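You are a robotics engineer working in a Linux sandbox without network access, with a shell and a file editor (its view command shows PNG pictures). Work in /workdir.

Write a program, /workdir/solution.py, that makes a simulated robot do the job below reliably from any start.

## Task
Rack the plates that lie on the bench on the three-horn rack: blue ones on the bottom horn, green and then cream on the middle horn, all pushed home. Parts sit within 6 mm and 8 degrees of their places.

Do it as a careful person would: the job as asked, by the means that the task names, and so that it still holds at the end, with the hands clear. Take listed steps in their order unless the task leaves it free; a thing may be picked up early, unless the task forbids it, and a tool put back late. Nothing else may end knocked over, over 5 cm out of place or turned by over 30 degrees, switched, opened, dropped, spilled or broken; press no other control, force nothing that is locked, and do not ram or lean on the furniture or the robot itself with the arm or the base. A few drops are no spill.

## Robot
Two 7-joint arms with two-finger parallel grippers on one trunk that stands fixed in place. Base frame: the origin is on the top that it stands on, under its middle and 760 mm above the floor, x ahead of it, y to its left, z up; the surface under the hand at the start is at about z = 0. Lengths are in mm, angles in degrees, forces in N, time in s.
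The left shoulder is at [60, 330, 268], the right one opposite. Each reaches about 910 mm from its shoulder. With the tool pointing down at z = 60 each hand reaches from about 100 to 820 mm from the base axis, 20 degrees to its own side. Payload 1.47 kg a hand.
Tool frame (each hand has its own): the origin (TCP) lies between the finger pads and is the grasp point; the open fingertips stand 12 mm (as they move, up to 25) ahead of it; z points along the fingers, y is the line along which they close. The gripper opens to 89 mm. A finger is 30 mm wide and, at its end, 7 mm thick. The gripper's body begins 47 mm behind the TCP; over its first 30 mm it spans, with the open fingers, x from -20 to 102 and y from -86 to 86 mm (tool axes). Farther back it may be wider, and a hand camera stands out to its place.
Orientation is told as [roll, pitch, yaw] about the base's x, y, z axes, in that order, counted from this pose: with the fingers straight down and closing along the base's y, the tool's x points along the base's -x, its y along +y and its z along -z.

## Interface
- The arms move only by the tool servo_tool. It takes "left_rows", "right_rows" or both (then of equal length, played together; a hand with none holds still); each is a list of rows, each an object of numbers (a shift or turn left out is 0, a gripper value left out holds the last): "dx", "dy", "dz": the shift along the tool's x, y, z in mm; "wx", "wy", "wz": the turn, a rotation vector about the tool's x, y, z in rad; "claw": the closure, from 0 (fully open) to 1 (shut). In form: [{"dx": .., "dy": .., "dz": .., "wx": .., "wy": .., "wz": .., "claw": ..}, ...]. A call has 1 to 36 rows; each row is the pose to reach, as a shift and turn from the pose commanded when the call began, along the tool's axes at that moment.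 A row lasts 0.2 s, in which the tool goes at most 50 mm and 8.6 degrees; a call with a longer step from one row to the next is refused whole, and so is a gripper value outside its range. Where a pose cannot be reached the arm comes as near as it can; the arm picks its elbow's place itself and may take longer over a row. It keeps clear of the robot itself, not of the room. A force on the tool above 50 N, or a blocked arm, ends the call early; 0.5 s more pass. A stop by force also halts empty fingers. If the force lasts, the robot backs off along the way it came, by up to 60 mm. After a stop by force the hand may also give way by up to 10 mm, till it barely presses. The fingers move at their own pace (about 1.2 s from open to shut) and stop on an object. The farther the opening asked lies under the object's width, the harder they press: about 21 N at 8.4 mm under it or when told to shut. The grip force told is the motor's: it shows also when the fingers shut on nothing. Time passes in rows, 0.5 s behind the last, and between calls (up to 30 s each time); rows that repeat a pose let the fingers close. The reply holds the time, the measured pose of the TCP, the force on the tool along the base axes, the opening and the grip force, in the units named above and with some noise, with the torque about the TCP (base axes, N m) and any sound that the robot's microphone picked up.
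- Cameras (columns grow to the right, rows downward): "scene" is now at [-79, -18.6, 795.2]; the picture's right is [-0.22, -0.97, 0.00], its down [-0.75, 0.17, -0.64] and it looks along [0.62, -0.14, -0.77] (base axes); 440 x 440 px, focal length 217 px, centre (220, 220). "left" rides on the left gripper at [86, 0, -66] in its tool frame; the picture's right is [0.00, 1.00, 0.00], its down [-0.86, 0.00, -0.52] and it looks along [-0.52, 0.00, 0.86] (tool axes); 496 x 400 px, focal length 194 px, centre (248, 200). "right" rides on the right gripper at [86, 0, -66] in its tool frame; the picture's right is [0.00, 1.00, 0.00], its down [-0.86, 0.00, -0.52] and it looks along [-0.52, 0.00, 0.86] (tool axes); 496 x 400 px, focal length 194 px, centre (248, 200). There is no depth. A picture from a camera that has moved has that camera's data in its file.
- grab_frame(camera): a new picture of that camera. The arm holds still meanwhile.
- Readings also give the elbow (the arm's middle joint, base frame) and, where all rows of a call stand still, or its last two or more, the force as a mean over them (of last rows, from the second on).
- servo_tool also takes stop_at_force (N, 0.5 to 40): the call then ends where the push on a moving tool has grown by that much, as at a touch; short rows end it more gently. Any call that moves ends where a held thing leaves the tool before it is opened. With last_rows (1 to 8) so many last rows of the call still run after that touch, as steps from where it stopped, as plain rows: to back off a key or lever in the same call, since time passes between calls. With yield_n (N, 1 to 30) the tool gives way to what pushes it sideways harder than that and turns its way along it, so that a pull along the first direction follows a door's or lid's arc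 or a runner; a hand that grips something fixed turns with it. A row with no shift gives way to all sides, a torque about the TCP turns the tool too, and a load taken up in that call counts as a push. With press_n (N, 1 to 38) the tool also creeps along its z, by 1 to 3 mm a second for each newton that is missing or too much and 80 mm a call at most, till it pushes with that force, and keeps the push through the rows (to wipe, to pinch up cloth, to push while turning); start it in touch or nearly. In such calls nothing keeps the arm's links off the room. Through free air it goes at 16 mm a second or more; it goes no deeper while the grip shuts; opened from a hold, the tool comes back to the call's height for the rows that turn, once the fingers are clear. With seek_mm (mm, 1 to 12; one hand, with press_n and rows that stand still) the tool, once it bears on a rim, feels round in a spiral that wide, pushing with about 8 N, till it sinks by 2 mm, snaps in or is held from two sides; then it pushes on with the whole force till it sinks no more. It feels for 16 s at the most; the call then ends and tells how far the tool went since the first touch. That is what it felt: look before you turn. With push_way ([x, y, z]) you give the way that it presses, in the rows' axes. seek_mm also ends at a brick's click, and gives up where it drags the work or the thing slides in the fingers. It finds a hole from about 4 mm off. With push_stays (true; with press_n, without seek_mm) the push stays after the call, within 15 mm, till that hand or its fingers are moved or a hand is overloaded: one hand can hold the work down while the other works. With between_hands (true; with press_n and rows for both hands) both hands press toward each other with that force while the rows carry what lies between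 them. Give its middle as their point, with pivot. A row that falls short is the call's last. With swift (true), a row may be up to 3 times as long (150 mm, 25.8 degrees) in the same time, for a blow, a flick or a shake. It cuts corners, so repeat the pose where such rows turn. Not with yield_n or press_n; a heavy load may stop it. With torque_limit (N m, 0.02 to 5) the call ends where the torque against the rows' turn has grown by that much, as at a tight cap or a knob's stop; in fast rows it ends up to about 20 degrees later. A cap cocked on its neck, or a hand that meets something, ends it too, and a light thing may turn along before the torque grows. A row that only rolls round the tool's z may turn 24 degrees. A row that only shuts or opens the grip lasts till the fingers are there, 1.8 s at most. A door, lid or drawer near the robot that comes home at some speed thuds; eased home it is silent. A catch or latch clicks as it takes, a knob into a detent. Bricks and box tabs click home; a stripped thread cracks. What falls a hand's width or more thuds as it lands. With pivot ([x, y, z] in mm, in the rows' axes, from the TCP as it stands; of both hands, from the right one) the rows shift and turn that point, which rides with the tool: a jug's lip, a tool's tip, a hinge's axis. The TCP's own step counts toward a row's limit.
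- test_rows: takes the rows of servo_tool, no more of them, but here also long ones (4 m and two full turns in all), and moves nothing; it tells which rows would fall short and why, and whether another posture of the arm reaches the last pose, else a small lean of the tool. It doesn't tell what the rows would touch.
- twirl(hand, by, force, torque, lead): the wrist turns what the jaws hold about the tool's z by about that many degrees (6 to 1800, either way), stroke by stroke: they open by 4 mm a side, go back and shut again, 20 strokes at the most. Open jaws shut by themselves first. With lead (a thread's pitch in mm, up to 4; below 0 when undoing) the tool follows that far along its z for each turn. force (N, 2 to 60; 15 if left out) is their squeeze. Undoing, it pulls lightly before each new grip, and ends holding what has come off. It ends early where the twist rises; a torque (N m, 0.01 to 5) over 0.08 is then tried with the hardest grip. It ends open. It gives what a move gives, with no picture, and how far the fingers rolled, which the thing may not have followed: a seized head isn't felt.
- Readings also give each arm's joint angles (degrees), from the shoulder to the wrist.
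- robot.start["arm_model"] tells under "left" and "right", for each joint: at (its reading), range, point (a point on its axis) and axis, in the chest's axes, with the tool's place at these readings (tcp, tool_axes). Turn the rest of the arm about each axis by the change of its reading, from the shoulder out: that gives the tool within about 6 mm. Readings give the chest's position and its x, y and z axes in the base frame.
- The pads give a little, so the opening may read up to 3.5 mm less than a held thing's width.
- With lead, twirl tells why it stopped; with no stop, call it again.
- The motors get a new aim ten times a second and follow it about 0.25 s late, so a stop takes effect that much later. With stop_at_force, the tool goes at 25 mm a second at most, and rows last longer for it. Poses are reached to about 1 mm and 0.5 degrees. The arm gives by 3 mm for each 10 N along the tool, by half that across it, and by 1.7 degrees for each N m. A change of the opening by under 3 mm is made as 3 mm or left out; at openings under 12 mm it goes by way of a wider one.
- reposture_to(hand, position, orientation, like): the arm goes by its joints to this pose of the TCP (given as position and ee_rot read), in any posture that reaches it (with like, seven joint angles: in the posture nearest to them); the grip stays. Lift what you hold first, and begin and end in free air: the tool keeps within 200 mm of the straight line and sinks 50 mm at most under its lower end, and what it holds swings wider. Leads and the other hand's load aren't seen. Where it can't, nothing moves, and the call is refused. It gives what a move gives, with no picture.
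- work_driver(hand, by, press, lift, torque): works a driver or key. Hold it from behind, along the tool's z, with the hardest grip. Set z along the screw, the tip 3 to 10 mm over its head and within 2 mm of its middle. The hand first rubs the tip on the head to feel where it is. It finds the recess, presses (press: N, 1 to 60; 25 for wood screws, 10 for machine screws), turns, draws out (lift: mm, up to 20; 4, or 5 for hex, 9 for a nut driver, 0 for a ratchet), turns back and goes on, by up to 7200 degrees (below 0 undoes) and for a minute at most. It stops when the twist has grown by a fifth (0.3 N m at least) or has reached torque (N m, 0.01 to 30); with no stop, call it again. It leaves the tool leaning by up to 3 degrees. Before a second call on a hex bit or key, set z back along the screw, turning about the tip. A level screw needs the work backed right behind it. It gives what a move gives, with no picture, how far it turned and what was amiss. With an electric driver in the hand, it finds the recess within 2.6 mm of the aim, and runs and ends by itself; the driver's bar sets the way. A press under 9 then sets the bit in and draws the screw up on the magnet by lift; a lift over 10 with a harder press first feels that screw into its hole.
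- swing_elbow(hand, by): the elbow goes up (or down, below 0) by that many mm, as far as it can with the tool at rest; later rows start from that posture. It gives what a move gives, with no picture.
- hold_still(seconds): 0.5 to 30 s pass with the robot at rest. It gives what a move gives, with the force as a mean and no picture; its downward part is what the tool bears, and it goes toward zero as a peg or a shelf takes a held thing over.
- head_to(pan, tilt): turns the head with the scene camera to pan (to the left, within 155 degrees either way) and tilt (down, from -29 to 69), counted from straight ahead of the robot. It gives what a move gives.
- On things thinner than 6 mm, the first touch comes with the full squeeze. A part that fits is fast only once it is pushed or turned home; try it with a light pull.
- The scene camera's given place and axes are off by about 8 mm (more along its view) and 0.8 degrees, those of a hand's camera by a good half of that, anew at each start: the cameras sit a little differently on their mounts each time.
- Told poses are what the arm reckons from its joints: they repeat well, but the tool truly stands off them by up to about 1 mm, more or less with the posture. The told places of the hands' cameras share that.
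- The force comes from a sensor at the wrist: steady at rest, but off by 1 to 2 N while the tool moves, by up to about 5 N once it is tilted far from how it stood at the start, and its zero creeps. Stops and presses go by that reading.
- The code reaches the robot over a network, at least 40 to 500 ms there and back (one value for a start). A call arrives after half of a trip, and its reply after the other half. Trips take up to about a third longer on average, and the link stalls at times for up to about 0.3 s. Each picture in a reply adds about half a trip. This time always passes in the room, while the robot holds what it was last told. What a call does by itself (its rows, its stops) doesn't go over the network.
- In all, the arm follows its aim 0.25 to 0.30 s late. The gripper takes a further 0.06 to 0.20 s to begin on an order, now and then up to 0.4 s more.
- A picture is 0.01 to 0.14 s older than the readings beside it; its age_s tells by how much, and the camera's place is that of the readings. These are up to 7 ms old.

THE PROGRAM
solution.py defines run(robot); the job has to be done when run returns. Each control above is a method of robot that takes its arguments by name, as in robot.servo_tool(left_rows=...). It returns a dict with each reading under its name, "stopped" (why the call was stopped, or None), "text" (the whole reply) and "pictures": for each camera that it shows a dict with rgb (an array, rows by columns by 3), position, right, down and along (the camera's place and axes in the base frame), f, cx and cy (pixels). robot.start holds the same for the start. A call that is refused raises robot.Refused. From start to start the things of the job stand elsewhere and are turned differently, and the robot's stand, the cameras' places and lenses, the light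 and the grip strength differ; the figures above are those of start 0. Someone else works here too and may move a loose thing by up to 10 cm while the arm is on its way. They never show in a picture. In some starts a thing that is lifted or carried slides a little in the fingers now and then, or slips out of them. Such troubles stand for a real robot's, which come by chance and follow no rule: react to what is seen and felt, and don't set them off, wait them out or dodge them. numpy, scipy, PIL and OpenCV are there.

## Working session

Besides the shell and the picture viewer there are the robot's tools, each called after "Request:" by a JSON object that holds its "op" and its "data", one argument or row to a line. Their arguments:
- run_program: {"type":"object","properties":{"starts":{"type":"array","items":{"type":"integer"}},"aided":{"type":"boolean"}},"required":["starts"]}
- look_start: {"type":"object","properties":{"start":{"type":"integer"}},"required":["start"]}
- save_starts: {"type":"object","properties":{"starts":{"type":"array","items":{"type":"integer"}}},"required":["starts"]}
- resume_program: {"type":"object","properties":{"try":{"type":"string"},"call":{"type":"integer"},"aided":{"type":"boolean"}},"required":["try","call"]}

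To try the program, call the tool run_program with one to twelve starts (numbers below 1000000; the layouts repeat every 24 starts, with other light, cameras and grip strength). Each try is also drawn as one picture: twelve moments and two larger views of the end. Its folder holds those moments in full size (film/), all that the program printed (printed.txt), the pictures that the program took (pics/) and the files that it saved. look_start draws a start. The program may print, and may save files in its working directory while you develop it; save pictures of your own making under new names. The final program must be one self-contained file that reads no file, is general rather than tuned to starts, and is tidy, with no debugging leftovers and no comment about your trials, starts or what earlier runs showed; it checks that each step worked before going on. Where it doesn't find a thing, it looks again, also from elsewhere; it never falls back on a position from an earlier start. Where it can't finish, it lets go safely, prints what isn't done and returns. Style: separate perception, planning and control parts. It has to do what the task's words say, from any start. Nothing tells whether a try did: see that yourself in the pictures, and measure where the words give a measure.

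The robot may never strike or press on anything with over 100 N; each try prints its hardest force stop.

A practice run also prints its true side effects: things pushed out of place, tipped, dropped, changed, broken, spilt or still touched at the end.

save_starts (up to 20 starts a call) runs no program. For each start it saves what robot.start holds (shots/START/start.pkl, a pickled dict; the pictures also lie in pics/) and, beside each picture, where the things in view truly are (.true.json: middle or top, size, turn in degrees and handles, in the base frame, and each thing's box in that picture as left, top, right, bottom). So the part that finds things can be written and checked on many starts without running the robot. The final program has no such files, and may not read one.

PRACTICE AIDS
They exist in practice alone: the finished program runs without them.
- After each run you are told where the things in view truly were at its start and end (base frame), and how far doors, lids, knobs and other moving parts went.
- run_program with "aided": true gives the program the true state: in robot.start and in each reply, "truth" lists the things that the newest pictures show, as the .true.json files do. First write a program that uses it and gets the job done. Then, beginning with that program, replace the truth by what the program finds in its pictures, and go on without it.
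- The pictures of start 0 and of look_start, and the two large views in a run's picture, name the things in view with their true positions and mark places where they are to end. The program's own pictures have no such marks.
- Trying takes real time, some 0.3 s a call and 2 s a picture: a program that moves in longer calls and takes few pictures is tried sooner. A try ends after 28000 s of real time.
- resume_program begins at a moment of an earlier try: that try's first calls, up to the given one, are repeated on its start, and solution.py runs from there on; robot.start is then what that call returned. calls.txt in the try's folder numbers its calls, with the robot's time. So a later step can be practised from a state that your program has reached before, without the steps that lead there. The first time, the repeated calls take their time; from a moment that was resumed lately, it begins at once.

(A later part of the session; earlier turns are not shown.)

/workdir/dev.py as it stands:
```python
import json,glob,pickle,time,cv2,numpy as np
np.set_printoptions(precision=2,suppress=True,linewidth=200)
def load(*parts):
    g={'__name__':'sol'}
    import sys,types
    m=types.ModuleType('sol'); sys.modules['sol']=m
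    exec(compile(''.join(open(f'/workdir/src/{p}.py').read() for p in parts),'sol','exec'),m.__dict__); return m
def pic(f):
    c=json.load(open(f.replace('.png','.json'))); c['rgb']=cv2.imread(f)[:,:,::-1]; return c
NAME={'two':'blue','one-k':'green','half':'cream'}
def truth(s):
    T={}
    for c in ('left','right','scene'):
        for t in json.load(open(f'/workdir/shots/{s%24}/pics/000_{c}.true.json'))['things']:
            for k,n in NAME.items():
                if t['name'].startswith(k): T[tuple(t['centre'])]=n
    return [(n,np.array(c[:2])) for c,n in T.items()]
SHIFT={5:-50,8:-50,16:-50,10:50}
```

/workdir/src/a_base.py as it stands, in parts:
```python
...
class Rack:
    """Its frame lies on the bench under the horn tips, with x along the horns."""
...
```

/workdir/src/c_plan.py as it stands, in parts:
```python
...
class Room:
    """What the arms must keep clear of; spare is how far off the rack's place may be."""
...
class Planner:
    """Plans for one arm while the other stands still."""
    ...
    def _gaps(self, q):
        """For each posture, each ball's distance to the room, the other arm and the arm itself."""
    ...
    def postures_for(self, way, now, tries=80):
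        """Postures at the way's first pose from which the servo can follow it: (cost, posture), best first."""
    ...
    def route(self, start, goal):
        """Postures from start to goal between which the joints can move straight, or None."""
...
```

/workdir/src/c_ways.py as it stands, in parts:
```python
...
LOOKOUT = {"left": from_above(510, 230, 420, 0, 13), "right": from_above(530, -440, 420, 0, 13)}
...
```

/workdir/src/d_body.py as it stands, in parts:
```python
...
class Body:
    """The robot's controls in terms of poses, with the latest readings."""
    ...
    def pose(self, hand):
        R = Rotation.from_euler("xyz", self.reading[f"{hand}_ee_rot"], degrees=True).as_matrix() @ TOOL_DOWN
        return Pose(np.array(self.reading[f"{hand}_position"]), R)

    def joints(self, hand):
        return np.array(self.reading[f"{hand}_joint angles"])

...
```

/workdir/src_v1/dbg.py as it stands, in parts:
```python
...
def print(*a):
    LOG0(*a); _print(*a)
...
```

View /tmp/win.png

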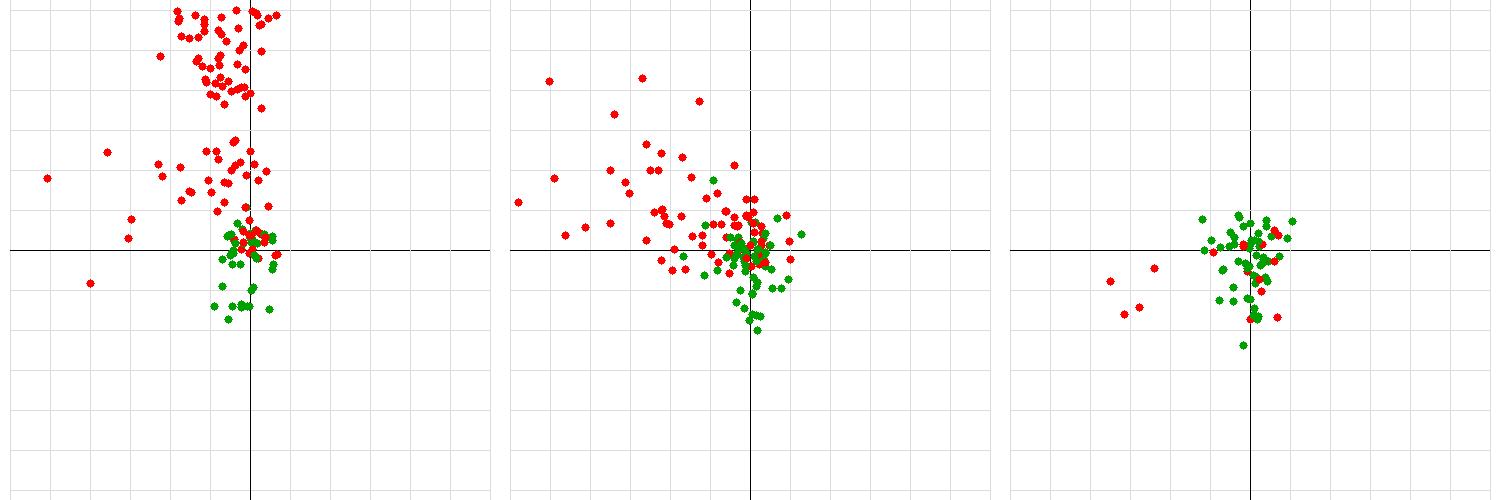

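```bash
cd /workdir && f=runs/031_start111/calls.log; n=$(grep -n "came down" $f | head -1 | cut -d: -f1); sed -n "$((n-13)),$((n+14))p" $f | grep -v grab_frame | sed 's/q\[.*\] / /' | cut -c1-230; echo; f=runs/031_start115/calls.log; for n in $(grep -n "came down" $f | head -2 | cut -d: -f1); do sed -n "$((n-10)),$((n+9))p" $f | grep -v grab_frame | sed 's/q\[.*\] / /' | cut -c1-230; echo; done
```

```text
@@ survey False [('g', 658, 186), ('c', 675, -366), ('g', 463, 205), ('g', 707, -544), ('b', 459, -509), ('b', 488, -253), ('c', 504, -693), ('g', 710, -192), ('c', 709, -24), ('c', 672, -750)]
  #137 repos r t248.9 p[522.6,-308.0,148.5] e[0.1,0.0,-119.7] F[-0.1,0.2,0.9] T[-0.01,-0.01,-0.01] g61.4/0.0   
  #138 servo2 r t250.7 p[522.5,-308.3,148.7] e[0.1,0.1,-119.8] F[0.2,0.1,1.0] T[0.01,0.02,-0.01] g88.8/0.1   
@@ hover right blue [ 488.  -252.9] offset [ 1.  -1.9  2.5]
  #140 servo6 r t253.4 p[539.6,-284.1,53.5] e[-0.2,-0.1,-120.4] F[0.2,0.1,1.0] T[0.0,0.02,-0.01] g88.8/0.1   
  #141 servo11 r t256.5 p[538.9,-283.8,21.4] e[-0.2,-0.1,-119.8] F[-0.1,0.0,0.8] T[0.01,-0.02,0.0] g88.8/0.1  {'stop_at_force': 5.5} 
  #142 servo2 r t258.8 p[539.2,-283.9,21.8] e[-0.1,0.0,-119.6] F[2.5,-3.1,4.9] T[1.0,1.43,0.28] g74.0/27.8   
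  #143 servo6 r t261.4 p[538.2,-282.5,66.0] e[0.5,0.2,-120.2] F[0.3,0.2,-18.9] T[-0.57,-0.96,-0.02] g74.0/28.0   
  #144 servo4 r t263.8 p[528.4,-234.2,64.1] e[-0.5,0.1,-114.0] F[0.1,0.1,-19.0] T[-0.46,-1.03,-0.01] g74.0/27.5   
  #145 servo8 r t266.3 p[498.3,-76.1,63.2] e[0.0,-0.1,-95.7] F[0.6,-0.5,-18.9] T[-0.08,-1.08,0.02] g74.0/27.1   
  #146 servo12 r t269.5 p[500.9,-75.8,27.5] e[-4.1,0.2,-95.7] F[3.3,-2.7,0.5] T[0.17,1.56,0.14] g74.4/28.3  {'stop_at_force': 25.6} 
Starting over: the plate came down on something.
  #147 hold_ r t271.5 p[500.9,-75.8,27.5] e[-4.0,0.2,-95.7] F[2.9,-2.3,-0.3] T[0.21,1.13,0.21] g74.4/28.3   
  #148 servo4 r t273.2 p[491.6,-76.1,55.3] e[3.6,-0.4,-96.0] F[-0.3,-0.2,-19.3] T[-0.07,-1.13,-0.01] g74.4/27.9   
  #149 servo11 r t276.4 p[526.9,-232.3,64.0] e[0.5,0.1,-114.3] F[-0.2,0.1,-18.9] T[-0.43,-1.03,0.0] g74.4/28.0   
  #150 servo5 r t279.0 p[539.9,-284.8,66.9] e[-0.1,-0.1,-119.8] F[0.0,0.1,-19.0] T[-0.56,-0.97,-0.01] g74.4/27.8   
  #151 servo12 r t282.3 p[541.6,-284.7,27.6] e[-3.7,0.2,-119.7] F[2.8,-1.8,-4.9] T[-0.15,0.94,0.27] g74.4/27.7  {'stop_at_force': 25.6} 
  #152 servo2 r t284.7 p[539.4,-283.2,21.2] e[0.1,-0.1,-120.2] F[0.1,0.2,0.7] T[-0.02,0.02,-0.01] g88.8/0.0   
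  #153 servo8 r t287.2 p[539.0,-283.8,100.8] e[0.1,-0.1,-120.2] F[0.0,0.2,0.7] T[0.0,0.0,-0.01] g88.8/0.0   
  #154 repos r t289.8 p[530.3,-439.5,419.9] e[-0.2,13.1,180.0] F[-0.2,0.1,0.8] T[0.01,-0.01,-0.01] g88.8/0.0   
@@ survey False [('c', 675, -366), ('g', 658, 186), ('g', 463, 205), ('g', 707, -544), ('b', 459, -509), ('b', 490, -253), ('g', 710, -192), ('c', 504, -694), ('c', 709, -24), ('c', 672, -750)]
  #157 repos r t296.2 p[563.5,-294.3,221.8] e[-10.1,-2.4,148.5] F[-0.1,0.3,0.7] T[-0.04,-0.01,-0.01] g88.8/0.1   
  #158 repos r t298.8 p[553.2,-450.9,149.4] e[-0.3,0.0,90.1] F[0.1,0.4,0.9] T[-0.04,0.01,0.0] g88.8/0.0   
  #159 servo2 r t300.1 p[553.2,-451.0,149.4] e[-0.3,0.0,90.1] F[0.1,0.3,0.8] T[-0.02,0.01,-0.01] g88.8/0.0   

  #171 servo2 r t279.5 p[492.6,-313.0,148.6] e[0.1,-0.1,-120.2] F[0.2,-0.2,0.3] T[0.02,0.03,0.0] g88.5/0.1   
@@ hover right blue [ 457.3 -258.1] offset [ 2.2 -2.4  1.5]
  #173 servo6 r t281.9 p[509.5,-288.8,52.8] e[-0.1,-0.1,-119.8] F[0.1,0.0,0.3] T[-0.02,0.03,0.0] g88.5/0.1   
  #174 servo11 r t284.8 p[509.5,-289.6,20.2] e[-0.1,-0.1,-119.8] F[-0.1,0.1,0.2] T[-0.02,0.0,0.0] g88.5/0.0  {'stop_at_force': 5.5} 
  #175 servo2 r t286.5 p[509.5,-289.6,20.5] e[0.0,0.3,-119.6] F[-2.1,-0.1,0.3] T[-0.39,-0.78,0.16] g73.5/28.1   
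  #176 servo6 r t288.5 p[509.3,-288.7,65.4] e[0.4,-0.2,-120.1] F[0.0,0.5,-18.3] T[-0.5,-0.88,0.0] g73.5/27.4   
  #177 servo2 r t289.7 p[491.2,-289.7,63.9] e[-0.5,0.3,-120.2] F[0.2,0.0,-19.1] T[-0.59,-0.95,0.0] g73.5/27.6   
  #178 servo15 r t293.4 p[495.7,86.4,60.1] e[-0.1,0.1,-83.0] F[0.3,-1.0,-19.7] T[0.09,-1.09,0.06] g73.5/27.6   
  #179 servo11 r t296.3 p[497.1,87.2,38.0] e[-0.7,-1.1,-83.2] F[-2.5,-1.8,-14.3] T[-0.1,-1.01,-0.06] g73.5/27.0  {'stop_at_force': 25.6} STOP row 11 (right hand): the force on the tool changed by as much as
Starting over: the plate came down on something.
  #180 hold_ r t298.0 p[497.1,87.1,38.3] e[-0.5,-0.8,-83.2] F[-2.1,-1.6,-14.2] T[-0.11,-0.9,-0.02] g73.5/27.4   
  #181 servo4 r t300.3 p[498.2,87.5,63.2] e[0.3,0.3,-83.0] F[-0.1,-0.1,-19.3] T[0.15,-1.14,-0.01] g73.5/27.5   
  #182 servo22 r t305.5 p[491.2,-288.7,64.9] e[-0.1,0.2,-119.8] F[-0.1,0.0,-19.4] T[-0.58,-0.99,0.0] g73.5/27.4   
  #183 servo3 r t307.6 p[509.7,-290.1,63.0] e[-0.1,0.2,-119.7] F[-0.1,0.0,-19.3] T[-0.57,-0.98,0.0] g73.5/27.3   
  #184 servo11 r t310.5 p[509.8,-289.3,21.7] e[-0.2,0.2,-120.1] F[-0.3,-0.3,-19.3] T[-0.52,-0.99,0.0] g73.5/27.6  {'stop_at_force': 25.6} 
  #185 servo2 r t313.0 p[509.6,-289.5,20.5] e[0.3,-0.1,-120.0] F[0.1,-0.2,0.2] T[0.02,0.03,0.0] g88.8/0.0   
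  #186 servo8 r t315.4 p[509.2,-289.4,100.8] e[0.3,-0.1,-120.1] F[0.1,-0.1,0.3] T[0.0,0.02,0.0] g88.8/0.1   
  #187 repos r t317.9 p[530.4,-440.1,419.7] e[0.0,12.9,-179.9] F[0.0,0.1,0.1] T[-0.03,0.02,0.0] g88.8/0.0   

  #193 servo2 r t327.8 p[527.3,-406.5,148.6] e[-0.2,0.0,120.2] F[0.1,0.1,0.2] T[-0.03,0.02,0.0] g88.8/0.0   
@@ hover right blue [ 456.4 -488.5] offset [ 0.8 -0.8  0.2]
  #195 servo7 r t330.3 p[507.3,-460.5,51.5] e[0.0,-0.1,120.1] F[0.0,-0.1,0.4] T[0.01,0.02,0.0] g88.8/0.1   
  #196 servo11 r t333.2 p[507.3,-460.3,19.6] e[0.0,-0.1,119.6] F[0.1,-0.2,0.4] T[0.03,0.01,0.01] g88.8/0.0  {'stop_at_force': 5.5} 
  #197 servo2 r t335.0 p[506.8,-460.1,19.4] e[0.1,0.0,119.6] F[-1.1,0.3,4.0] T[-0.42,0.7,-0.38] g74.0/27.8   
  #198 servo6 r t337.2 p[507.6,-460.9,63.6] e[-0.1,0.1,120.1] F[0.1,-1.1,-18.7] T[0.56,-0.92,0.04] g74.0/27.5   
  #199 servo12 r t341.2 p[644.9,-210.1,63.8] e[0.3,-0.4,149.0] F[0.0,-0.1,-19.3] T[0.98,-0.6,0.01] g74.0/27.6   
  #200 servo16 r t345.1 p[431.3,136.6,62.6] e[0.1,0.0,-171.2] F[0.2,-0.4,-19.2] T[1.14,0.19,0.01] g74.0/27.5   
  #201 servo11 r t348.1 p[431.9,137.1,35.3] e[2.2,0.3,-171.6] F[0.0,-1.4,-15.7] T[1.17,0.25,0.02] g74.0/27.8  {'stop_at_force': 25.6} STOP row 11 (right hand): the force on the tool changed by as much as
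Starting over: the plate came down on something.
  #202 hold_ r t349.8 p[431.7,136.9,35.2] e[2.3,0.3,-171.6] F[0.5,-1.2,-15.5] T[1.24,0.23,0.03] g74.0/28.0   
  #203 servo4 r t352.2 p[429.7,137.9,60.6] e[0.2,-0.3,-171.2] F[0.1,0.1,-19.2] T[1.11,0.2,0.0] g74.0/27.1   
  #204 servo23 r t357.5 p[645.7,-208.7,61.6] e[-0.4,-0.4,149.3] F[-0.2,0.4,-18.7] T[0.96,-0.53,-0.05] g74.0/27.9   
  #205 servo17 r t362.5 p[507.7,-460.8,63.2] e[0.2,0.1,120.0] F[-0.1,0.0,-19.2] T[0.58,-0.98,-0.01] g74.0/27.2   
  #206 servo12 r t366.4 p[508.8,-460.1,19.7] e[0.2,0.1,119.9] F[-0.3,0.2,-17.6] T[0.46,-0.8,-0.04] g74.0/27.8  {'stop_at_force': 25.6} 
  #207 servo2 r t368.7 p[508.2,-460.0,19.0] e[-0.3,0.1,119.9] F[0.0,-0.1,0.3] T[0.0,0.01,0.0] g88.8/0.0   
  #208 servo8 r t371.0 p[508.2,-461.3,99.3] e[-0.4,0.1,119.9] F[-0.1,-0.1,0.3] T[0.0,-0.01,0.0] g88.8/0.0   
  #209 repos r t373.2 p[627.6,-379.4,269.5] e[0.7,13.0,164.4] F[-0.1,0.2,0.2] T[-0.05,0.01,0.0] g88.8/0.0   
  #210 repos r t374.7 p[653.3,-293.4,476.6] e[17.4,21.9,-154.4] F[0.0,0.2,0.2] T[-0.03,0.02,0.0] g88.8/0.1   
```

```bash
cd /workdir && f=runs/031_start112/calls.log; n=$(grep -n "Trying again: the left hand does not" $f | head -1 | cut -d: -f1); sed -n "$((n-16)),$((n+62))p" $f | grep -v grab_frame | sed 's/q\[.*\] / /' | cut -c1-200
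```

```text
  #417 hold_ r t717.8 p[364.4,-592.2,248.2] e[2.8,-45.0,-91.6] F[-2.5,-1.8,-9.1] T[0.84,-0.17,0.29] g18.9/22.4   
  #418 hold_ r t718.8 p[364.4,-592.2,248.2] e[2.8,-45.0,-91.6] F[-2.7,-2.0,-9.1] T[0.86,-0.19,0.31] g18.9/21.9   
@@ held blue slip [-0.  -1.9 -9.9]
  #420 servo3 r t720.2 p[368.9,-593.6,230.4] e[4.1,-44.9,-92.5] F[-2.4,-1.8,-9.7] T[0.82,-0.11,0.27] g18.9/21.9   
  #421 servo5 r t721.8 p[414.0,-592.6,232.7] e[4.0,-44.9,-92.4] F[-2.3,-2.0,-9.3] T[0.84,-0.14,0.27] g18.9/21.7   
  #422 servo13 r t724.9 p[445.8,-394.1,293.9] e[4.4,-44.9,-92.3] F[-2.5,-2.2,-9.5] T[0.82,-0.13,0.28] g18.9/22.5   
  #423 servo25 r t731.5 p[433.0,-77.0,307.6] e[-1.0,-45.2,0.4] F[-1.2,-1.5,-16.6] T[0.24,0.36,0.22] g18.9/22.2   
  #424 servo18 l t735.6 p[439.8,-70.6,162.5] e[90.1,-0.2,-179.9] F[0.0,-0.7,-0.4] T[-0.13,-0.03,0.04] g88.7/0.0  {'stop_at_force': 5.5} 
  #425 servo2 l t737.2 p[441.0,-69.8,163.4] e[90.3,-0.3,-179.9] F[0.3,1.8,2.6] T[-0.36,0.06,-0.03] g75.6/21.1   
  #426 servo2 r t740.2 p[431.2,-81.9,298.1] e[-0.8,-45.7,0.7] F[-1.5,-1.5,2.8] T[0.2,0.15,0.21] g36.9/0.0   
  #427 servo10 r t742.8 p[354.9,-77.1,385.3] e[-0.7,-45.7,0.7] F[-1.2,-1.5,2.9] T[0.2,0.2,0.2] g36.9/0.0   
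  #428 servo1 l t743.6 p[440.2,-71.0,161.4] e[90.2,0.0,-179.9] F[0.1,-0.7,-14.6] T[0.11,0.0,-0.03] g75.3/20.8   
  #429 servo25 l t747.1 p[453.3,-19.5,129.9] e[37.8,0.4,179.9] F[0.0,-0.3,-1.1] T[-0.05,-0.01,0.01] g48.0/1.6   STOP row 15 (left hand): the held thing left the tool; the commanded 
     ! ['stopped in row 15 (left hand): the held thing left the tool; the commanded pose is now the measured one']
  #430 hold_ r t748.7 p[354.9,-77.1,385.3] e[-0.8,-45.7,0.7] F[-1.2,-1.8,2.9] T[0.23,0.2,0.23] g36.9/0.2   
Trying again: the left hand does not hold the plate.
  #431 hold_ r t750.2 p[354.9,-77.1,385.3] e[-0.8,-45.7,0.7] F[-1.2,-1.4,3.0] T[0.19,0.21,0.19] g36.9/0.1   
  #432 servo8 l t752.5 p[452.9,29.8,193.7] e[37.8,0.5,179.8] F[0.2,-0.5,-0.7] T[0.0,-0.01,-0.01] g0.0/18.0   
  #433 repos l t753.8 p[495.3,95.7,301.9] e[23.3,6.6,174.0] F[-0.1,-0.1,-1.0] T[-0.04,-0.03,0.02] g0.0/17.9   
  #434 repos l t755.2 p[509.9,230.2,420.1] e[0.2,12.9,179.8] F[0.1,-0.5,-0.6] T[0.08,0.0,0.02] g0.0/17.1   
  #435 servo2 l t757.4 p[510.0,229.8,419.9] e[0.2,12.9,-180.0] F[0.1,-0.5,-0.7] T[0.07,-0.01,0.01] g88.7/0.0   
  #436 repos r t759.1 p[480.5,-231.1,402.6] e[24.6,-10.1,-95.2] F[-1.2,-0.8,2.3] T[0.18,-0.01,0.12] g36.9/0.0   
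  #437 repos r t761.0 p[530.2,-440.3,419.8] e[0.0,13.2,-179.9] F[-0.9,0.1,1.4] T[0.0,-0.08,0.02] g36.9/0.1   
@@ survey False [('g', 609, 165), ('c', 616, -364), ('g', 611, -539), ('g', 421, 202), ('b', 392, -495), ('c', 654, -9), ('g', 639, -188), ('b', 409, -264), ('b', 451, -105), ('c', 640, -756), ('c', 4
  #440 repos l t765.0 p[487.1,-50.0,148.5] e[0.0,-0.1,119.9] F[-0.3,0.1,-1.0] T[-0.01,-0.04,0.0] g88.7/0.1   
  #441 servo2 l t766.0 p[486.8,-50.0,148.8] e[-0.1,0.1,120.1] F[-0.1,-0.4,-0.7] T[0.06,-0.01,-0.01] g88.7/0.1   
@@ hover left blue [ 451.4 -105. ] offset [ -2.5 -13.1 -16.2]
  #443 servo7 l t768.2 p[499.5,-90.0,34.9] e[0.0,0.0,120.0] F[0.0,-0.2,-0.5] T[0.02,-0.01,0.0] g88.7/0.0   
  #444 servo11 l t770.7 p[498.6,-88.8,12.9] e[0.0,0.0,120.0] F[-0.8,0.2,0.7] T[0.08,-0.04,0.04] g88.7/0.7  {'stop_at_force': 5.5} STOP row 10 (left hand): the force on the tool changed by as much as 
Starting over: a finger of the left hand met something.
  #445 hold_ r t772.3 p[530.0,-439.9,420.0] e[0.1,13.2,-179.8] F[-1.0,0.2,1.4] T[-0.01,-0.08,0.01] g36.9/0.1   
  #446 servo8 l t774.5 p[498.0,-89.0,93.0] e[0.0,0.0,120.0] F[0.1,-0.7,-0.6] T[0.09,0.01,0.0] g88.7/0.0   
  #447 repos l t776.2 p[510.0,230.4,420.9] e[0.1,13.1,-179.8] F[0.3,-0.9,-0.2] T[0.14,0.0,0.03] g88.7/0.0   
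@@ survey False [('g', 609, 165), ('c', 616, -364), ('g', 611, -539), ('g', 421, 203), ('b', 392, -494), ('c', 654, -8), ('b', 410, -263), ('g', 639, -188), ('b', 451, -104), ('c', 639, -756), ('c', 4
  #450 repos l t780.4 p[453.7,-39.8,148.6] e[0.1,0.0,150.2] F[0.4,-0.3,-0.3] T[0.04,0.06,0.0] g88.7/0.1   
  #451 servo2 l t781.4 p[454.5,-39.1,148.7] e[0.1,-0.1,150.2] F[0.2,-0.5,-0.6] T[0.08,0.03,0.0] g88.7/0.0   
@@ hover left blue [ 451.3 -104.2] offset [ -0.6 -11.6 -26.4]
  #453 servo7 l t783.6 p[479.3,-65.8,25.0] e[-0.2,0.2,149.7] F[0.5,-0.3,-0.6] T[0.05,0.06,0.0] g88.7/0.1   
  #454 servo11 l t785.5 p[479.7,-66.1,13.2] e[-0.1,0.2,149.7] F[0.3,0.6,0.9] T[0.02,0.11,-0.03] g88.7/0.5  {'stop_at_force': 5.5} STOP row 7 (left hand): the force on the tool changed by as much as w
Starting over: a finger of the left hand met something.
  #455 hold_ r t787.0 p[529.7,-440.2,419.9] e[0.1,13.2,-179.8] F[-0.8,0.3,1.8] T[-0.03,-0.04,0.01] g36.9/0.0   
  #456 servo8 l t789.2 p[479.6,-65.9,92.7] e[-0.2,0.3,149.8] F[0.1,-0.4,-0.4] T[0.06,0.02,-0.01] g88.7/0.1   
  #457 repos l t791.0 p[510.1,229.7,420.8] e[-0.1,13.0,-179.9] F[0.1,-0.5,-0.1] T[0.09,0.0,0.01] g88.7/0.0   
@@ survey False [('g', 609, 165), ('c', 616, -364), ('g', 611, -539), ('g', 420, 202), ('b', 392, -495), ('c', 654, -9), ('b', 410, -263), ('g', 639, -188), ('b', 451, -104), ('c', 639, -756), ('c', 4
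  #460 repos l t795.5 p[454.4,-38.2,149.5] e[-0.3,0.0,150.2] F[-0.1,-0.4,-0.6] T[0.06,-0.02,0.0] g88.7/0.1   
  #461 servo2 l t797.2 p[453.9,-39.6,149.7] e[-0.3,0.0,150.2] F[-0.1,-0.7,-0.4] T[0.11,0.0,0.0] g88.7/0.2   
@@ hover left blue [ 451.  -104.2] offset [ -0.1 -11.9 -26. ]
  #463 servo7 l t799.5 p[479.7,-66.0,25.0] e[0.4,0.1,149.7] F[-0.1,-0.2,-0.4] T[0.02,-0.02,0.0] g88.7/0.0   
  #464 servo11 l t801.3 p[480.2,-65.7,12.8] e[0.0,0.1,149.8] F[-0.4,-0.3,0.4] T[0.13,-0.02,0.02] g88.7/0.7  {'stop_at_force': 5.5} STOP row 7 (left hand): the force on the tool changed by as much as w
Starting over: a finger of the left hand met something.
  #465 hold_ r t802.9 p[529.5,-440.4,419.9] e[0.1,13.2,-179.8] F[-0.7,0.1,2.0] T[-0.01,-0.02,0.02] g36.9/0.0   
  #466 servo8 l t805.0 p[479.4,-65.8,92.8] e[0.2,0.1,149.8] F[-0.2,-0.4,-0.6] T[0.06,-0.03,0.0] g88.7/0.0   
  #467 repos l t806.8 p[510.2,230.5,420.4] e[0.1,13.2,-179.9] F[0.0,-0.6,-0.7] T[0.09,-0.03,0.02] g88.7/0.0   
@@ survey False [('g', 609, 165), ('c', 617, -364), ('g', 611, -539), ('g', 420, 202), ('b', 392, -494), ('c', 654, -9), ('b', 410, -263), ('g', 639, -188), ('b', 451, -104), ('c', 639, -756), ('c', 4
  #470 repos r t810.9 p[528.0,-365.2,279.6] e[3.7,5.1,-135.3] F[-0.9,0.5,1.2] T[-0.06,-0.08,-0.01] g36.9/0.0   
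  #471 repos r t812.3 p[467.6,-293.1,149.1] e[0.3,0.0,-89.8] F[-0.5,0.6,1.1] T[-0.09,-0.06,-0.01] g36.9/0.0   
  #472 servo2 r t814.1 p[467.5,-292.8,149.0] e[0.3,0.0,-89.8] F[-0.4,0.3,1.3] T[-0.04,-0.04,0.0] g88.7/0.1   
@@ hover right blue [ 409.7 -263.1] offset [ 2.2 -4.1 -0.7]
  #474 servo6 r t816.1 p[469.3,-267.2,49.8] e[-0.2,0.0,-89.9] F[-0.4,0.8,1.4] T[-0.12,-0.06,0.01] g88.3/0.1   
  #475 servo11 r t818.9 p[470.2,-267.5,18.6] e[-0.2,0.0,-90.4] F[-0.8,0.4,1.2] T[-0.06,-0.11,0.0] g88.7/0.0  {'stop_at_force': 5.5} 
  #476 servo2 r t820.8 p[469.9,-267.6,18.5] e[-0.3,-0.1,-89.7] F[-1.0,-1.9,4.8] T[-0.12,0.99,0.33] g73.5/20.6   
  #477 servo6 r t822.6 p[464.7,-266.5,60.4] e[1.3,-0.8,-90.2] F[-2.8,2.8,-28.5] T[-0.72,-1.16,0.16] g75.3/22.0   
  #478 servo14 r t825.6 p[520.2,-8.9,84.9] e[1.0,-1.3,-61.8] F[-1.5,-0.5,1.3] T[0.09,-0.17,-0.01] g39.1/1.4   STOP row 13 (right hand): the held thing left the tool; the commanded
     ! ['stopped in row 13 (right hand): the held thing left the tool; the commanded pose is now the measured one']
  #479 hold_ r t827.2 p[519.1,-10.4,81.9] e[0.8,-1.2,-62.0] F[-0.7,0.4,1.2] T[-0.06,-0.09,0.02] g0.0/17.9   
Starting over: the right hand does not hold the plate.
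```

```bash
cd /workdir && sed -n 92,122p runs/031_start112/calls.log | grep -v grab_frame | cut -c1-200; echo; sed -n 96,118p runs/031_start114/calls.log | grep -v grab_frame | cut -c1-200
```

```text
  #86 servo2 r t110.0 p[529.9,-440.0,419.7] e[0.0,12.9,180.0] F[0.0,-0.3,0.8] T[0.06,0.04,0.01] g49.9/0.1 q[-35,-8,18,98,6,78,-17]  
  #87 repos r t111.8 p[480.1,-232.3,395.9] e[24.7,-10.0,-95.2] F[-0.4,-1.0,1.8] T[0.23,0.1,0.1] g49.9/0.1 q[2,-25,16,120,-13,65,-66]  
  #88 repos r t113.6 p[355.6,-80.2,371.1] e[0.0,-44.9,0.1] F[-0.3,-1.7,2.5] T[0.22,0.24,0.21] g49.9/0.2 q[38,-41,14,143,-32,52,-114]  
  #89 servo3 r t114.8 p[377.5,-80.0,350.4] e[0.3,-44.8,-0.3] F[-0.1,-1.6,2.7] T[0.21,0.29,0.21] g49.9/0.0 q[36,-38,13,144,-34,46,-113]  
  #90 servo16 r t118.6 p[433.5,-80.0,294.5] e[-0.3,-45.1,0.1] F[-0.3,-1.6,2.1] T[0.21,0.19,0.2] g49.9/0.0 q[28,-27,13,145,-45,33,-106] {'stop_at_force': 5.5} 
  #91 servo2 r t120.2 p[433.8,-80.4,294.3] e[-0.6,-45.1,0.3] F[-0.4,-4.1,2.9] T[0.34,0.09,0.2] g18.9/22.3 q[28,-27,13,145,-45,33,-106]  
  #92 servo2 l t121.5 p[442.0,-73.4,165.7] e[90.4,0.8,-179.9] F[-1.3,-2.3,-4.5] T[-0.08,0.0,0.0] g88.7/0.5 q[-7,29,32,129,105,68,-72]  
  #93 servo8 l t123.7 p[441.7,17.4,165.0] e[90.4,0.8,-179.9] F[-0.2,-0.7,-0.3] T[-0.06,-0.06,0.03] g88.7/0.1 q[-16,24,27,136,95,77,-70]  
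  #94 servo20 r t128.4 p[446.4,-393.1,293.7] e[4.5,-44.4,-92.8] F[-1.1,-1.7,-10.4] T[0.65,-0.02,0.15] g18.9/22.3 q[1,-16,13,130,-42,78,-62]  
  #95 servo11 r t131.2 p[414.9,-592.5,232.3] e[4.2,-44.8,-92.3] F[-1.2,-1.5,-10.0] T[0.73,-0.01,0.14] g18.9/22.1 q[-13,-16,-8,142,-61,50,-70]  
  #96 servo4 r t132.6 p[368.5,-592.8,229.4] e[4.3,-44.8,-92.4] F[-1.2,-1.9,-10.3] T[0.63,-0.07,0.17] g18.9/22.1 q[-15,-25,-9,151,-63,50,-72]  
  #97 hold_ r t133.6 p[368.7,-592.7,229.3] e[4.2,-44.8,-92.3] F[-1.1,-1.7,-9.9] T[0.7,0.0,0.13] g18.9/21.5 q[-15,-25,-9,151,-63,50,-72]  
@@ held blue slip [ 0.4  0.9 -0.4]
  #99 servo5 r t135.4 p[345.1,-594.8,229.8] e[4.2,-44.7,-92.3] F[-1.0,-1.8,-10.0] T[0.72,0.01,0.13] g18.9/22.3 q[-18,-30,-9,154,-63,49,-74]  
  #100 hold_ r t136.4 p[345.2,-595.0,229.9] e[4.2,-44.7,-92.3] F[-0.9,-1.9,-10.0] T[0.71,0.02,0.12] g18.9/22.1 q[-18,-30,-9,154,-63,49,-74]  
@@ held blue slip [ 0.1  1.2 -0.9]
  #102 servo3 r t137.8 p[339.3,-594.4,230.1] e[4.3,-45.2,-92.8] F[-1.1,-1.7,-10.0] T[0.7,-0.01,0.12] g18.9/21.4 q[-18,-31,-8,155,-63,50,-74]  
  #103 servo20 r t139.8 p[329.6,-594.8,226.3] e[6.3,-45.1,-94.2] F[-1.1,-2.7,-2.3] T[0.75,0.06,0.18] g18.9/22.0 q[-19,-33,-10,158,-65,48,-73] {'stop_at_force': 12.0} STOP row 7 (right hand): the force
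  #104 servo7 r t141.8 p[368.0,-594.6,228.6] e[3.7,-44.9,-92.2] F[-1.2,-2.1,-9.7] T[0.7,-0.03,0.14] g18.9/22.1 q[-17,-24,-8,150,-62,49,-72]  
  #105 hold_ r t142.9 p[368.1,-594.7,229.0] e[3.9,-44.9,-92.3] F[-1.2,-2.2,-9.7] T[0.75,-0.05,0.15] g18.9/22.0 q[-17,-24,-8,150,-62,49,-72]  
@@ held blue slip [-0.4  1.6 -0.7]
  #107 servo5 r t144.7 p[345.5,-595.6,232.0] e[4.1,-44.7,-92.4] F[-1.1,-1.9,-10.0] T[0.67,-0.02,0.14] g18.9/22.1 q[-17,-30,-9,154,-62,49,-74]  
  #108 hold_ r t145.8 p[345.3,-594.8,231.8] e[4.1,-44.7,-92.3] F[-1.1,-1.9,-9.6] T[0.73,-0.02,0.14] g18.9/22.0 q[-17,-30,-9,154,-62,49,-74]  
@@ held blue slip [-0.2  1.7 -0.9]
  #110 servo3 r t147.3 p[340.4,-596.2,231.9] e[4.1,-44.7,-92.4] F[-1.2,-2.1,-10.0] T[0.71,-0.03,0.14] g18.9/22.3 q[-18,-31,-9,155,-63,49,-75]  
  #111 servo21 r t149.5 p[329.1,-595.6,226.9] e[6.4,-44.7,-94.0] F[-0.5,-1.3,-6.0] T[0.75,-0.02,0.15] g18.9/21.0 q[-18,-34,-10,158,-65,48,-74] {'stop_at_force': 12.0} STOP row 8 (right hand): the forc
  #112 servo7 r t151.4 p[368.1,-594.0,232.9] e[4.0,-44.9,-92.4] F[-1.7,-2.2,-10.0] T[0.73,-0.11,0.21] g18.9/22.0 q[-16,-25,-8,150,-62,50,-73]  

  #90 repos r t157.8 p[443.9,-168.2,397.3] e[25.9,-19.1,-65.9] F[-0.2,0.5,0.6] T[-0.04,0.07,-0.07] g50.0/0.1 q[17,-32,12,128,-15,58,-85]  
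  #91 repos r t159.6 p[355.6,-80.0,370.8] e[-0.2,-45.1,0.2] F[0.1,0.7,0.6] T[-0.07,0.11,-0.1] g50.0/0.1 q[29,-44,22,144,-24,49,-120]  
  #92 servo3 r t161.2 p[377.1,-80.4,350.8] e[-0.1,-44.9,0.0] F[0.5,0.5,1.0] T[-0.05,0.17,-0.08] g50.0/0.0 q[27,-40,21,145,-26,44,-119]  
  #93 servo17 r t165.7 p[433.8,-79.6,293.8] e[-0.1,-44.9,0.1] F[0.2,0.5,1.1] T[-0.07,0.15,-0.08] g50.0/0.0 q[17,-28,23,146,-36,30,-112] {'stop_at_force': 5.5} 
  #94 servo2 r t167.9 p[433.7,-81.2,293.5] e[-0.3,-44.9,0.2] F[0.9,-3.3,1.8] T[-0.22,0.3,0.2] g18.8/28.1 q[17,-29,22,146,-37,30,-112]  
  #95 servo2 l t169.9 p[441.5,-71.9,163.4] e[90.4,0.2,-179.7] F[-0.6,-1.2,-1.6] T[0.04,0.02,-0.02] g88.8/0.1 q[-4,28,30,130,106,69,-71]  
  #96 servo8 l t173.4 p[440.1,19.2,161.4] e[90.2,0.2,-179.7] F[0.1,0.5,0.1] T[0.09,0.01,-0.01] g88.8/0.1 q[-13,24,24,136,96,78,-70]  
  #97 servo20 r t178.4 p[496.7,-392.4,295.2] e[4.4,-44.6,-92.3] F[0.2,-0.7,-13.4] T[0.25,0.11,-0.05] g18.8/28.0 q[-14,-6,26,121,-43,77,-63]  
  #98 servo11 r t181.7 p[463.0,-591.2,231.1] e[4.2,-44.5,-92.4] F[0.0,0.0,-14.2] T[0.18,0.08,0.0] g18.8/27.8 q[-27,-7,8,134,-57,50,-70]  
  #99 servo4 r t183.4 p[419.3,-593.0,230.1] e[4.3,-44.9,-92.6] F[0.2,-0.9,-13.8] T[0.22,0.11,-0.03] g18.8/27.8 q[-32,-15,10,142,-57,46,-72]  
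  #100 hold_ r t184.9 p[419.4,-592.9,230.2] e[4.3,-44.9,-92.6] F[0.1,-0.8,-13.9] T[0.22,0.12,-0.03] g18.8/28.3 q[-32,-15,10,142,-57,46,-72]  
@@ held blue slip [ 0.8 -0.2  0.3]
  #102 servo5 r t187.7 p[394.2,-592.7,228.6] e[4.3,-44.8,-92.6] F[0.0,-0.7,-13.8] T[0.2,0.11,-0.01] g18.8/27.4 q[-32,-20,8,147,-57,45,-73]  
  #103 hold_ r t189.2 p[394.1,-593.1,228.9] e[4.3,-44.8,-92.6] F[0.0,-0.8,-13.7] T[0.23,0.11,-0.02] g18.8/28.0 q[-32,-20,8,147,-57,45,-73]  
@@ held blue slip [ 0.6 -0.3  0.4]
  #105 servo3 r t191.5 p[388.4,-593.1,228.3] e[4.3,-45.2,-92.6] F[-0.2,-0.8,-13.9] T[0.21,0.09,0.01] g18.8/27.9 q[-32,-21,8,148,-58,45,-73]  
  #106 servo20 r t196.5 p[341.6,-592.9,225.7] e[4.1,-44.9,-92.4] F[-0.2,-0.7,-13.8] T[0.22,0.09,0.0] g18.8/27.8 q[-32,-30,4,156,-58,43,-77] {'stop_at_force': 12.0} 
  #107 servo2 r t199.7 p[342.0,-593.4,223.5] e[3.7,-44.4,-92.0] F[-0.1,-0.9,-0.3] T[0.06,0.0,-0.01] g36.8/0.1 q[-32,-30,4,156,-57,43,-78]  
  #108 servo8 r t202.3 p[340.3,-535.9,290.2] e[4.9,-45.4,-92.9] F[0.1,-0.8,-0.2] T[0.06,0.02,-0.04] g36.8/0.1 q[-23,-41,9,153,-44,58,-84]  
  #109 servo6 r t204.5 p[410.1,-535.9,293.6] e[4.8,-45.4,-92.9] F[0.2,-0.8,-0.4] T[0.05,0.04,-0.04] g36.8/0.0 q[-25,-25,13,141,-46,58,-78]  
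  #110 servo2 r t206.5 p[409.7,-535.9,293.5] e[4.9,-45.4,-92.9] F[0.1,-1.0,-0.1] T[0.09,0.03,-0.03] g62.0/0.1 q[-25,-26,13,141,-46,58,-78]  
```

```bash
cd /workdir && cat runs/031_start104/calls.log | cut -c1-200 | head -16; cat > t25.py <<'F'
from dev import *
m=load('a_base','b_sight','b_rack','c_plan','c_ways','d_body','e_job')
class R: pass
import sys
for s in range(24):
    r=R(); r.start=pickle.load(open(f'shots/{s}/start.pkl','rb'))
    b=m.Body(r); x=376.5+SHIFT.get(s,0)
    out=[]
    for off in ([0,0],[9,-7],[12,12]):
        room=m.Room(m.Rack(np.array([x,-600])+off),12)
        pl=m.Planner(b.arms['right'],room,b.arms['left'],b.joints('left'),89,b.rng,10)
        g=pl._gaps(b.joints('right')[None])[0]
        out.append((round(g.min(),1),int(g.argmin())))
    print(s,b.pose('right').p,b.joints('right').round(),out)
F
python3 t25.py
```

```text
  #1 head_to {}
  #2 grab_frame {'camera': 'scene'}
  #3 head_to {}
  #4 grab_frame {'camera': 'scene'}
@@ rack [ 335.1 -606.2    0. ] -0.04 [(0, 132.0), (0, 158.0), (0, 121.0)]
  #5 repos l t7.5 p[403.4,37.5,400.7] e[-4.6,-0.8,60.3] F[-0.3,0.2,0.1] T[-0.02,-0.04,0.0] g88.8/0.0 q[39,-8,2,98,-1,85,-79]  
  #6 repos l t9.5 p[467.9,126.9,410.3] e[-6.9,5.9,119.9] F[-0.3,-0.1,0.2] T[0.02,-0.05,0.0] g88.8/0.0 q[34,-10,-5,100,-4,81,-31]  
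  #7 repos l t11.5 p[510.1,230.3,420.0] e[0.1,13.1,-179.9] F[-0.5,-0.1,0.5] T[0.0,-0.06,-0.01] g88.8/0.0 q[27,-12,-11,102,-6,78,17]  
Trying again: the right arm has no free way.
  #8 head_to {}
  #9 grab_frame {'camera': 'scene'}
  #10 head_to {}
  #11 grab_frame {'camera': 'scene'}
@@ rack [ 334.9 -606.5    0. ] -0.1 [(0, 132.0), (0, 158.0), (0, 121.0)]
Trying again: the right arm has no free way.
  #12 head_to {}
0 [ 325.3 -367.   440.9] [-55. -42.  24. 112.  17. 107. 149.] [(np.float64(46.1), 0), (np.float64(54.7), 0), (np.float64(43.9), 0)]
1 [ 440.9 -493.9  435.9] [-86. -16.  51.  92.  12.  98. 146.] [(np.float64(20.0), 0), (np.float64(23.9), 15), (np.float64(7.1), 15)]
2 [ 280.1 -273.3  426.9] [  60.  -50.  -21.  119.  -16.  108. -139.] [(np.float64(-21.9), 9), (np.float64(-11.3), 9), (np.float64(-11.0), 9)]
3 [ 280.  -274.   421.7] [  60.  -50.  -21.  120.  -17.  108. -139.] [(np.float64(-21.7), 9), (np.float64(-11.2), 9), (np.float64(-10.5), 9)]
4 [ 289.5 -263.8  446.5] [  61.  -46.  -21.  113.  -16.  110. -139.] [(np.float64(-25.5), 9), (np.float64(-14.1), 9), (np.float64(-19.8), 9)]
5 [ 372.  -447.6  493.6] [-63. -23.  28.  91.  11. 109. 147.] [(np.float64(31.3), 0), (np.float64(36.3), 0), (np.float64(23.2), 0)]
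6 [ 281.7 -272.2  474.3] [  60.  -44.  -20.  107.  -15.  114. -141.] [(np.float64(-19.2), 9), (np.float64(-7.8), 9), (np.float64(-13.1), 9)]
7 [ 281.7 -272.5  422.3] [  60.  -50.  -21.  120.  -17.  108. -139.] [(np.float64(-22.5), 9), (np.float64(-11.8), 9), (np.float64(-11.5), 9)]
8 [ 410.4 -396.9  461.2] [-68. -26.  39.  96.  16. 104. 152.] [(np.float64(27.3), 0), (np.float64(32.2), 0), (np.float64(19.7), 0)]
9 [ 376.5 -448.1  432.1] [-63. -28.  28. 105.  13. 100. 145.] [(np.float64(29.0), 16), (np.float64(33.1), 16), (np.float64(15.9), 16)]
10 [ 299.4 -252.4  444.8] [  66.  -44.  -23.  112.  -17.  109. -137.] [(np.float64(1.7), 9), (np.float64(12.7), 9), (np.float64(10.0), 9)]
11 [ 334.6 -390.8  505.8] [-54. -31.  22.  94.  12. 114. 151.] [(np.float64(47.2), 0), (np.float64(55.9), 0), (np.float64(43.5), 26)]
12 [ 420.8 -500.2  420.7] [-76. -18.  40.  98.  12.  96. 144.] [(np.float64(8.9), 15), (np.float64(14.6), 15), (np.float64(-2.8), 15)]
13 [ 373.2 -438.5  413.1] [-60. -30.  27. 110.  14.  97. 146.] [(np.float64(28.8), 16), (np.float64(33.8), 16), (np.float64(15.8), 16)]
14 [ 406.  -462.3  504.4] [-82. -18.  45.  81.  13. 111. 146.] [(np.float64(22.5), 0), (np.float64(29.8), 0), (np.float64(18.6), 26)]
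15 [ 387.7 -494.6  456.1] [-62. -19.  26.  96.   8. 101. 145.] [(np.float64(11.5), 16), (np.float64(11.5), 16), (np.float64(-2.1), 16)]
16 [ 409.3 -517.3  454.6] [-72. -14.  35.  91.   8. 101. 144.] [(np.float64(24.5), 0), (np.float64(24.7), 15), (np.float64(11.3), 15)]
17 [ 291.6 -261.4  446.2] [  44.  -41.  -14.  114.   -9.  107. -149.] [(np.float64(32.1), 9), (np.float64(43.5), 9), (np.float64(35.8), 9)]
18 [ 276.  -278.2  463.8] [  61.  -47.  -20.  110.  -16.  114. -139.] [(np.float64(-23.2), 9), (np.float64(-12.2), 9), (np.float64(-13.3), 9)]
19 [ 331.9 -385.9  477.4] [-55. -35.  23. 102.  14. 110. 149.] [(np.float64(45.8), 0), (np.float64(54.4), 0), (np.float64(43.6), 0)]
20 [ 262.9 -804.7  390.3] [ 56. -44. -80.  75. -46. 107. 142.] [(np.float64(-6.3), 13), (np.float64(-3.5), 17), (np.float64(9.0), 13)]
21 [ 367.2 -445.8  518.4] [-71. -22.  33.  84.  13. 114. 145.] [(np.float64(31.1), 0), (np.float64(36.5), 23), (np.float64(17.5), 23)]
22 [ 290.3 -263.   503.4] [  64.  -39.  -21.   99.  -15.  117. -140.] [(np.float64(-20.9), 9), (np.float64(-10.6), 9), (np.float64(-23.3), 9)]
23 [ 282.9 -271.2  420.5] [  60.  -50.  -21.  120.  -17.  107. -139.] [(np.float64(-23.0), 9), (np.float64(-12.3), 9), (np.float64(-12.1), 9)]
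```

```bash
cd /workdir && cat > t26.py <<'F'
from dev import *
m=load('a_base','b_sight','b_rack','c_plan','c_ways','d_body','e_job')
class R: pass
r=R(); r.start=pickle.load(open('shots/8/start.pkl','rb'))
b=m.Body(r)
room=m.Room(m.Rack(np.array([335.1,-606.2])),12)
ql=np.array([27,-12,-11,102,-6,78,17.])
pl=m.Planner(b.arms['right'],room,b.arms['left'],ql,89,b.rng,10)
now=b.joints('right')
o=pl.postures_for([m.LOOKOUT['right']],now); print(len(o))
for c,q in o[:6]:
    g=pl._gaps(q[None])[0]; t=time.time(); p=pl.route(now,q); print(round(c,1),q,g.min(),g.argmin(),None if p is None else len(p),time.time()-t)
print(pl._gaps(now[None])[0])
F
python3 t26.py
```

```text
21
10.5 [-39.88  -8.5   22.52  97.57   7.22  77.91 -17.98] 52.138093444145525 9 2 0.009343147277832031
11.1 [-38.21  -8.41  21.05  97.57   6.94  77.88 -17.77] 50.93353603902071 9 2 0.009119749069213867
11.2 [-44.73  -8.83  26.79  97.54   8.08  78.01 -18.62] 50.03544641063732 0 2 0.00942540168762207
13.2 [-34.3   -8.21  17.57  97.59   6.3   77.81 -17.3 ] 48.199913185790265 9 2 0.009351491928100586
13.5 [-33.83  -8.19  17.15  97.59   6.22  77.8  -17.24] 47.87837436627389 9 2 0.009266853332519531
14.0 [-49.6   -9.25  31.02  97.51   9.01  78.14 -19.31] 46.31254791431924 0 2 0.009466409683227539
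[ 31.62 137.17 152.32 158.58 140.48 123.5  167.06 189.75 184.7  171.11 175.07 149.33 197.89 179.25 148.81 106.06 112.58 165.85 157.15 143.69 139.49 142.05 153.23 130.74 136.89 173.2  125.67 199.18
 141.8  223.24 138.95 217.34]
```

Request:
{"op": "save_starts", "data": {
  "starts": [104]
}}

```text
shots/104: start.pkl, pics/000_scene.true.json, pics/000_right.true.json, pics/000_left.true.json
```

```bash
cd /workdir && sed -i 's#shots/8/#shots/104/#' t26.py && echo "print(now,b.pose('right').p)" >> t26.py && python3 t26.py
```

```text
21
17.8 [-39.87  -8.49  22.52  97.53   7.22  77.94 -17.96] 51.84242492782437 9 None 2.792186737060547
18.2 [-44.7   -8.82  26.78  97.51   8.08  78.04 -18.59] 49.82854895556038 0 None 2.7475788593292236
18.6 [-38.2   -8.39  21.04  97.54   6.94  77.9  -17.75] 50.63529830390324 9 None 2.7633798122406006
20.8 [-49.6   -9.23  31.04  97.48   9.01  78.16 -19.28] 46.08349936506484 0 None 2.6898763179779053
20.9 [-34.3   -8.2   17.58  97.55   6.3   77.84 -17.28] 47.9154589036776 9 None 2.750113010406494
21.3 [-33.82  -8.18  17.15  97.56   6.23  77.83 -17.22] 47.58598378273271 9 None 2.7529163360595703
[  4.45  69.4  132.01 122.67  89.44  56.67  74.82  92.08 104.38 104.21  76.3   48.83  39.42  22.91  22.72  76.34  99.    63.16 117.35 108.26 107.44 111.34 158.96 171.99 142.6  107.54 206.75  97.88
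 203.97 108.26 194.28 108.74]
[-134.1   31.    80.3   62.2  -32.1  108.7  113.2] [  98.1 -844.9  440.5]
```

Request:
{"op": "look_start", "data": {
  "start": 104
}}

```text
time_s: 0.0
left_position: [318.6, -32.9, 390.2]
left_ee_rot: [0.0, 0.0, 0.0]
left_contact_force: [0.0, 0.0, 0.0]
left_torque: [0.0, 0.0, 0.0]
left_finger_gap: 88.8
left_grip_force: 0.2
left_joint angles: [47.7, -5.2, 6.3, 96.0, 0.6, 89.1, -126.0]
left_elbow: [73.0, 307.0, 564.7]
right_position: [98.1, -844.9, 440.5]
right_ee_rot: [0.0, -0.4, -0.1]
right_contact_force: [0.0, 0.0, 0.0]
right_torque: [0.0, 0.0, 0.0]
right_finger_gap: 88.8
right_grip_force: 0.0
right_joint angles: [-134.1, 31.0, 80.3, 62.2, -32.1, 108.7, 113.2]
right_elbow: [-13.0, -479.9, 514.9]
chest position: [0.1, -0.1, 268.0]
chest axes: [[1.0, 0.0, 0.0], [0.0, 1.0, 0.0], [0.0, 0.0, 1.0]]
head pan, tilt: [-14.8, 56.4]
pictures: runs/034_start104/pics/000_scene.png, runs/034_start104/pics/000_right.png, runs/034_start104/pics/000_left.png
```

Request:
{"op": "save_starts", "data": {
  "starts": [1000,1001,1002,1003,1004,1005,1006,1007,1008,1009,1010,1011,1012,1013,1014,1015,1016,1017,1018,1019]
}}

```text
shots/1000: start.pkl, pics/000_scene.true.json, pics/000_right.true.json, pics/000_left.true.json
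shots/1001: start.pkl, pics/000_scene.true.json, pics/000_right.true.json, pics/000_left.true.json
shots/1002: start.pkl, pics/000_scene.true.json, pics/000_right.true.json, pics/000_left.true.json
shots/1003: start.pkl, pics/000_scene.true.json, pics/000_right.true.json, pics/000_left.true.json
shots/1004: start.pkl, pics/000_scene.true.json, pics/000_right.true.json, pics/000_left.true.json
shots/1005: start.pkl, pics/000_scene.true.json, pics/000_right.true.json, pics/000_left.true.json
shots/1006: start.pkl, pics/000_scene.true.json, pics/000_right.true.json, pics/000_left.true.json
shots/1007: start.pkl, pics/000_scene.true.json, pics/000_right.true.json, pics/000_left.true.json
shots/1008: start.pkl, pics/000_scene.true.json, pics/000_right.true.json, pics/000_left.true.json
shots/1009: start.pkl, pics/000_scene.true.json, pics/000_right.true.json, pics/000_left.true.json
shots/1010: start.pkl, pics/000_scene.true.json, pics/000_right.true.json, pics/000_left.true.json
shots/1011: start.pkl, pics/000_scene.true.json, pics/000_right.true.json, pics/000_left.true.json
shots/1012: start.pkl, pics/000_scene.true.json, pics/000_right.true.json, pics/000_left.true.json
shots/1013: start.pkl, pics/000_scene.true.json, pics/000_right.true.json, pics/000_left.true.json
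shots/1014: start.pkl, pics/000_scene.true.json, pics/000_right.true.json, pics/000_left.true.json
shots/1015: start.pkl, pics/000_scene.true.json, pics/000_right.true.json, pics/000_left.true.json
shots/1016: start.pkl, pics/000_scene.true.json, pics/000_right.true.json, pics/000_left.true.json
shots/1017: start.pkl, pics/000_scene.true.json, pics/000_right.true.json, pics/000_left.true.json
shots/1018: start.pkl, pics/000_scene.true.json, pics/000_right.true.json, pics/000_left.true.json
shots/1019: start.pkl, pics/000_scene.true.json, pics/000_right.true.json, pics/000_left.true.json
```

Request:
{"op": "save_starts", "data": {
  "starts": [1020,1021,1022,1023,1024,1025,1026,1027,1028,1029,1030,1031,1032,1033,1034,1035,1036,1037,1038,1039]
}}

```text
shots/1020: start.pkl, pics/000_scene.true.json, pics/000_right.true.json, pics/000_left.true.json
shots/1021: start.pkl, pics/000_scene.true.json, pics/000_right.true.json, pics/000_left.true.json
shots/1022: start.pkl, pics/000_scene.true.json, pics/000_right.true.json, pics/000_left.true.json
shots/1023: start.pkl, pics/000_scene.true.json, pics/000_right.true.json, pics/000_left.true.json
shots/1024: start.pkl, pics/000_scene.true.json, pics/000_right.true.json, pics/000_left.true.json
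shots/1025: start.pkl, pics/000_scene.true.json, pics/000_right.true.json, pics/000_left.true.json
shots/1026: start.pkl, pics/000_scene.true.json, pics/000_right.true.json, pics/000_left.true.json
shots/1027: start.pkl, pics/000_scene.true.json, pics/000_right.true.json, pics/000_left.true.json
shots/1028: start.pkl, pics/000_scene.true.json, pics/000_right.true.json, pics/000_left.true.json
shots/1029: start.pkl, pics/000_scene.true.json, pics/000_right.true.json, pics/000_left.true.json
shots/1030: start.pkl, pics/000_scene.true.json, pics/000_right.true.json, pics/000_left.true.json
shots/1031: start.pkl, pics/000_scene.true.json, pics/000_right.true.json, pics/000_left.true.json
shots/1032: start.pkl, pics/000_scene.true.json, pics/000_right.true.json, pics/000_left.true.json
shots/1033: start.pkl, pics/000_scene.true.json, pics/000_right.true.json, pics/000_left.true.json
shots/1034: start.pkl, pics/000_scene.true.json, pics/000_right.true.json, pics/000_left.true.json
shots/1035: start.pkl, pics/000_scene.true.json, pics/000_right.true.json, pics/000_left.true.json
shots/1036: start.pkl, pics/000_scene.true.json, pics/000_right.true.json, pics/000_left.true.json
shots/1037: start.pkl, pics/000_scene.true.json, pics/000_right.true.json, pics/000_left.true.json
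shots/1038: start.pkl, pics/000_scene.true.json, pics/000_right.true.json, pics/000_left.true.json
shots/1039: start.pkl, pics/000_scene.true.json, pics/000_right.true.json, pics/000_left.true.json
```

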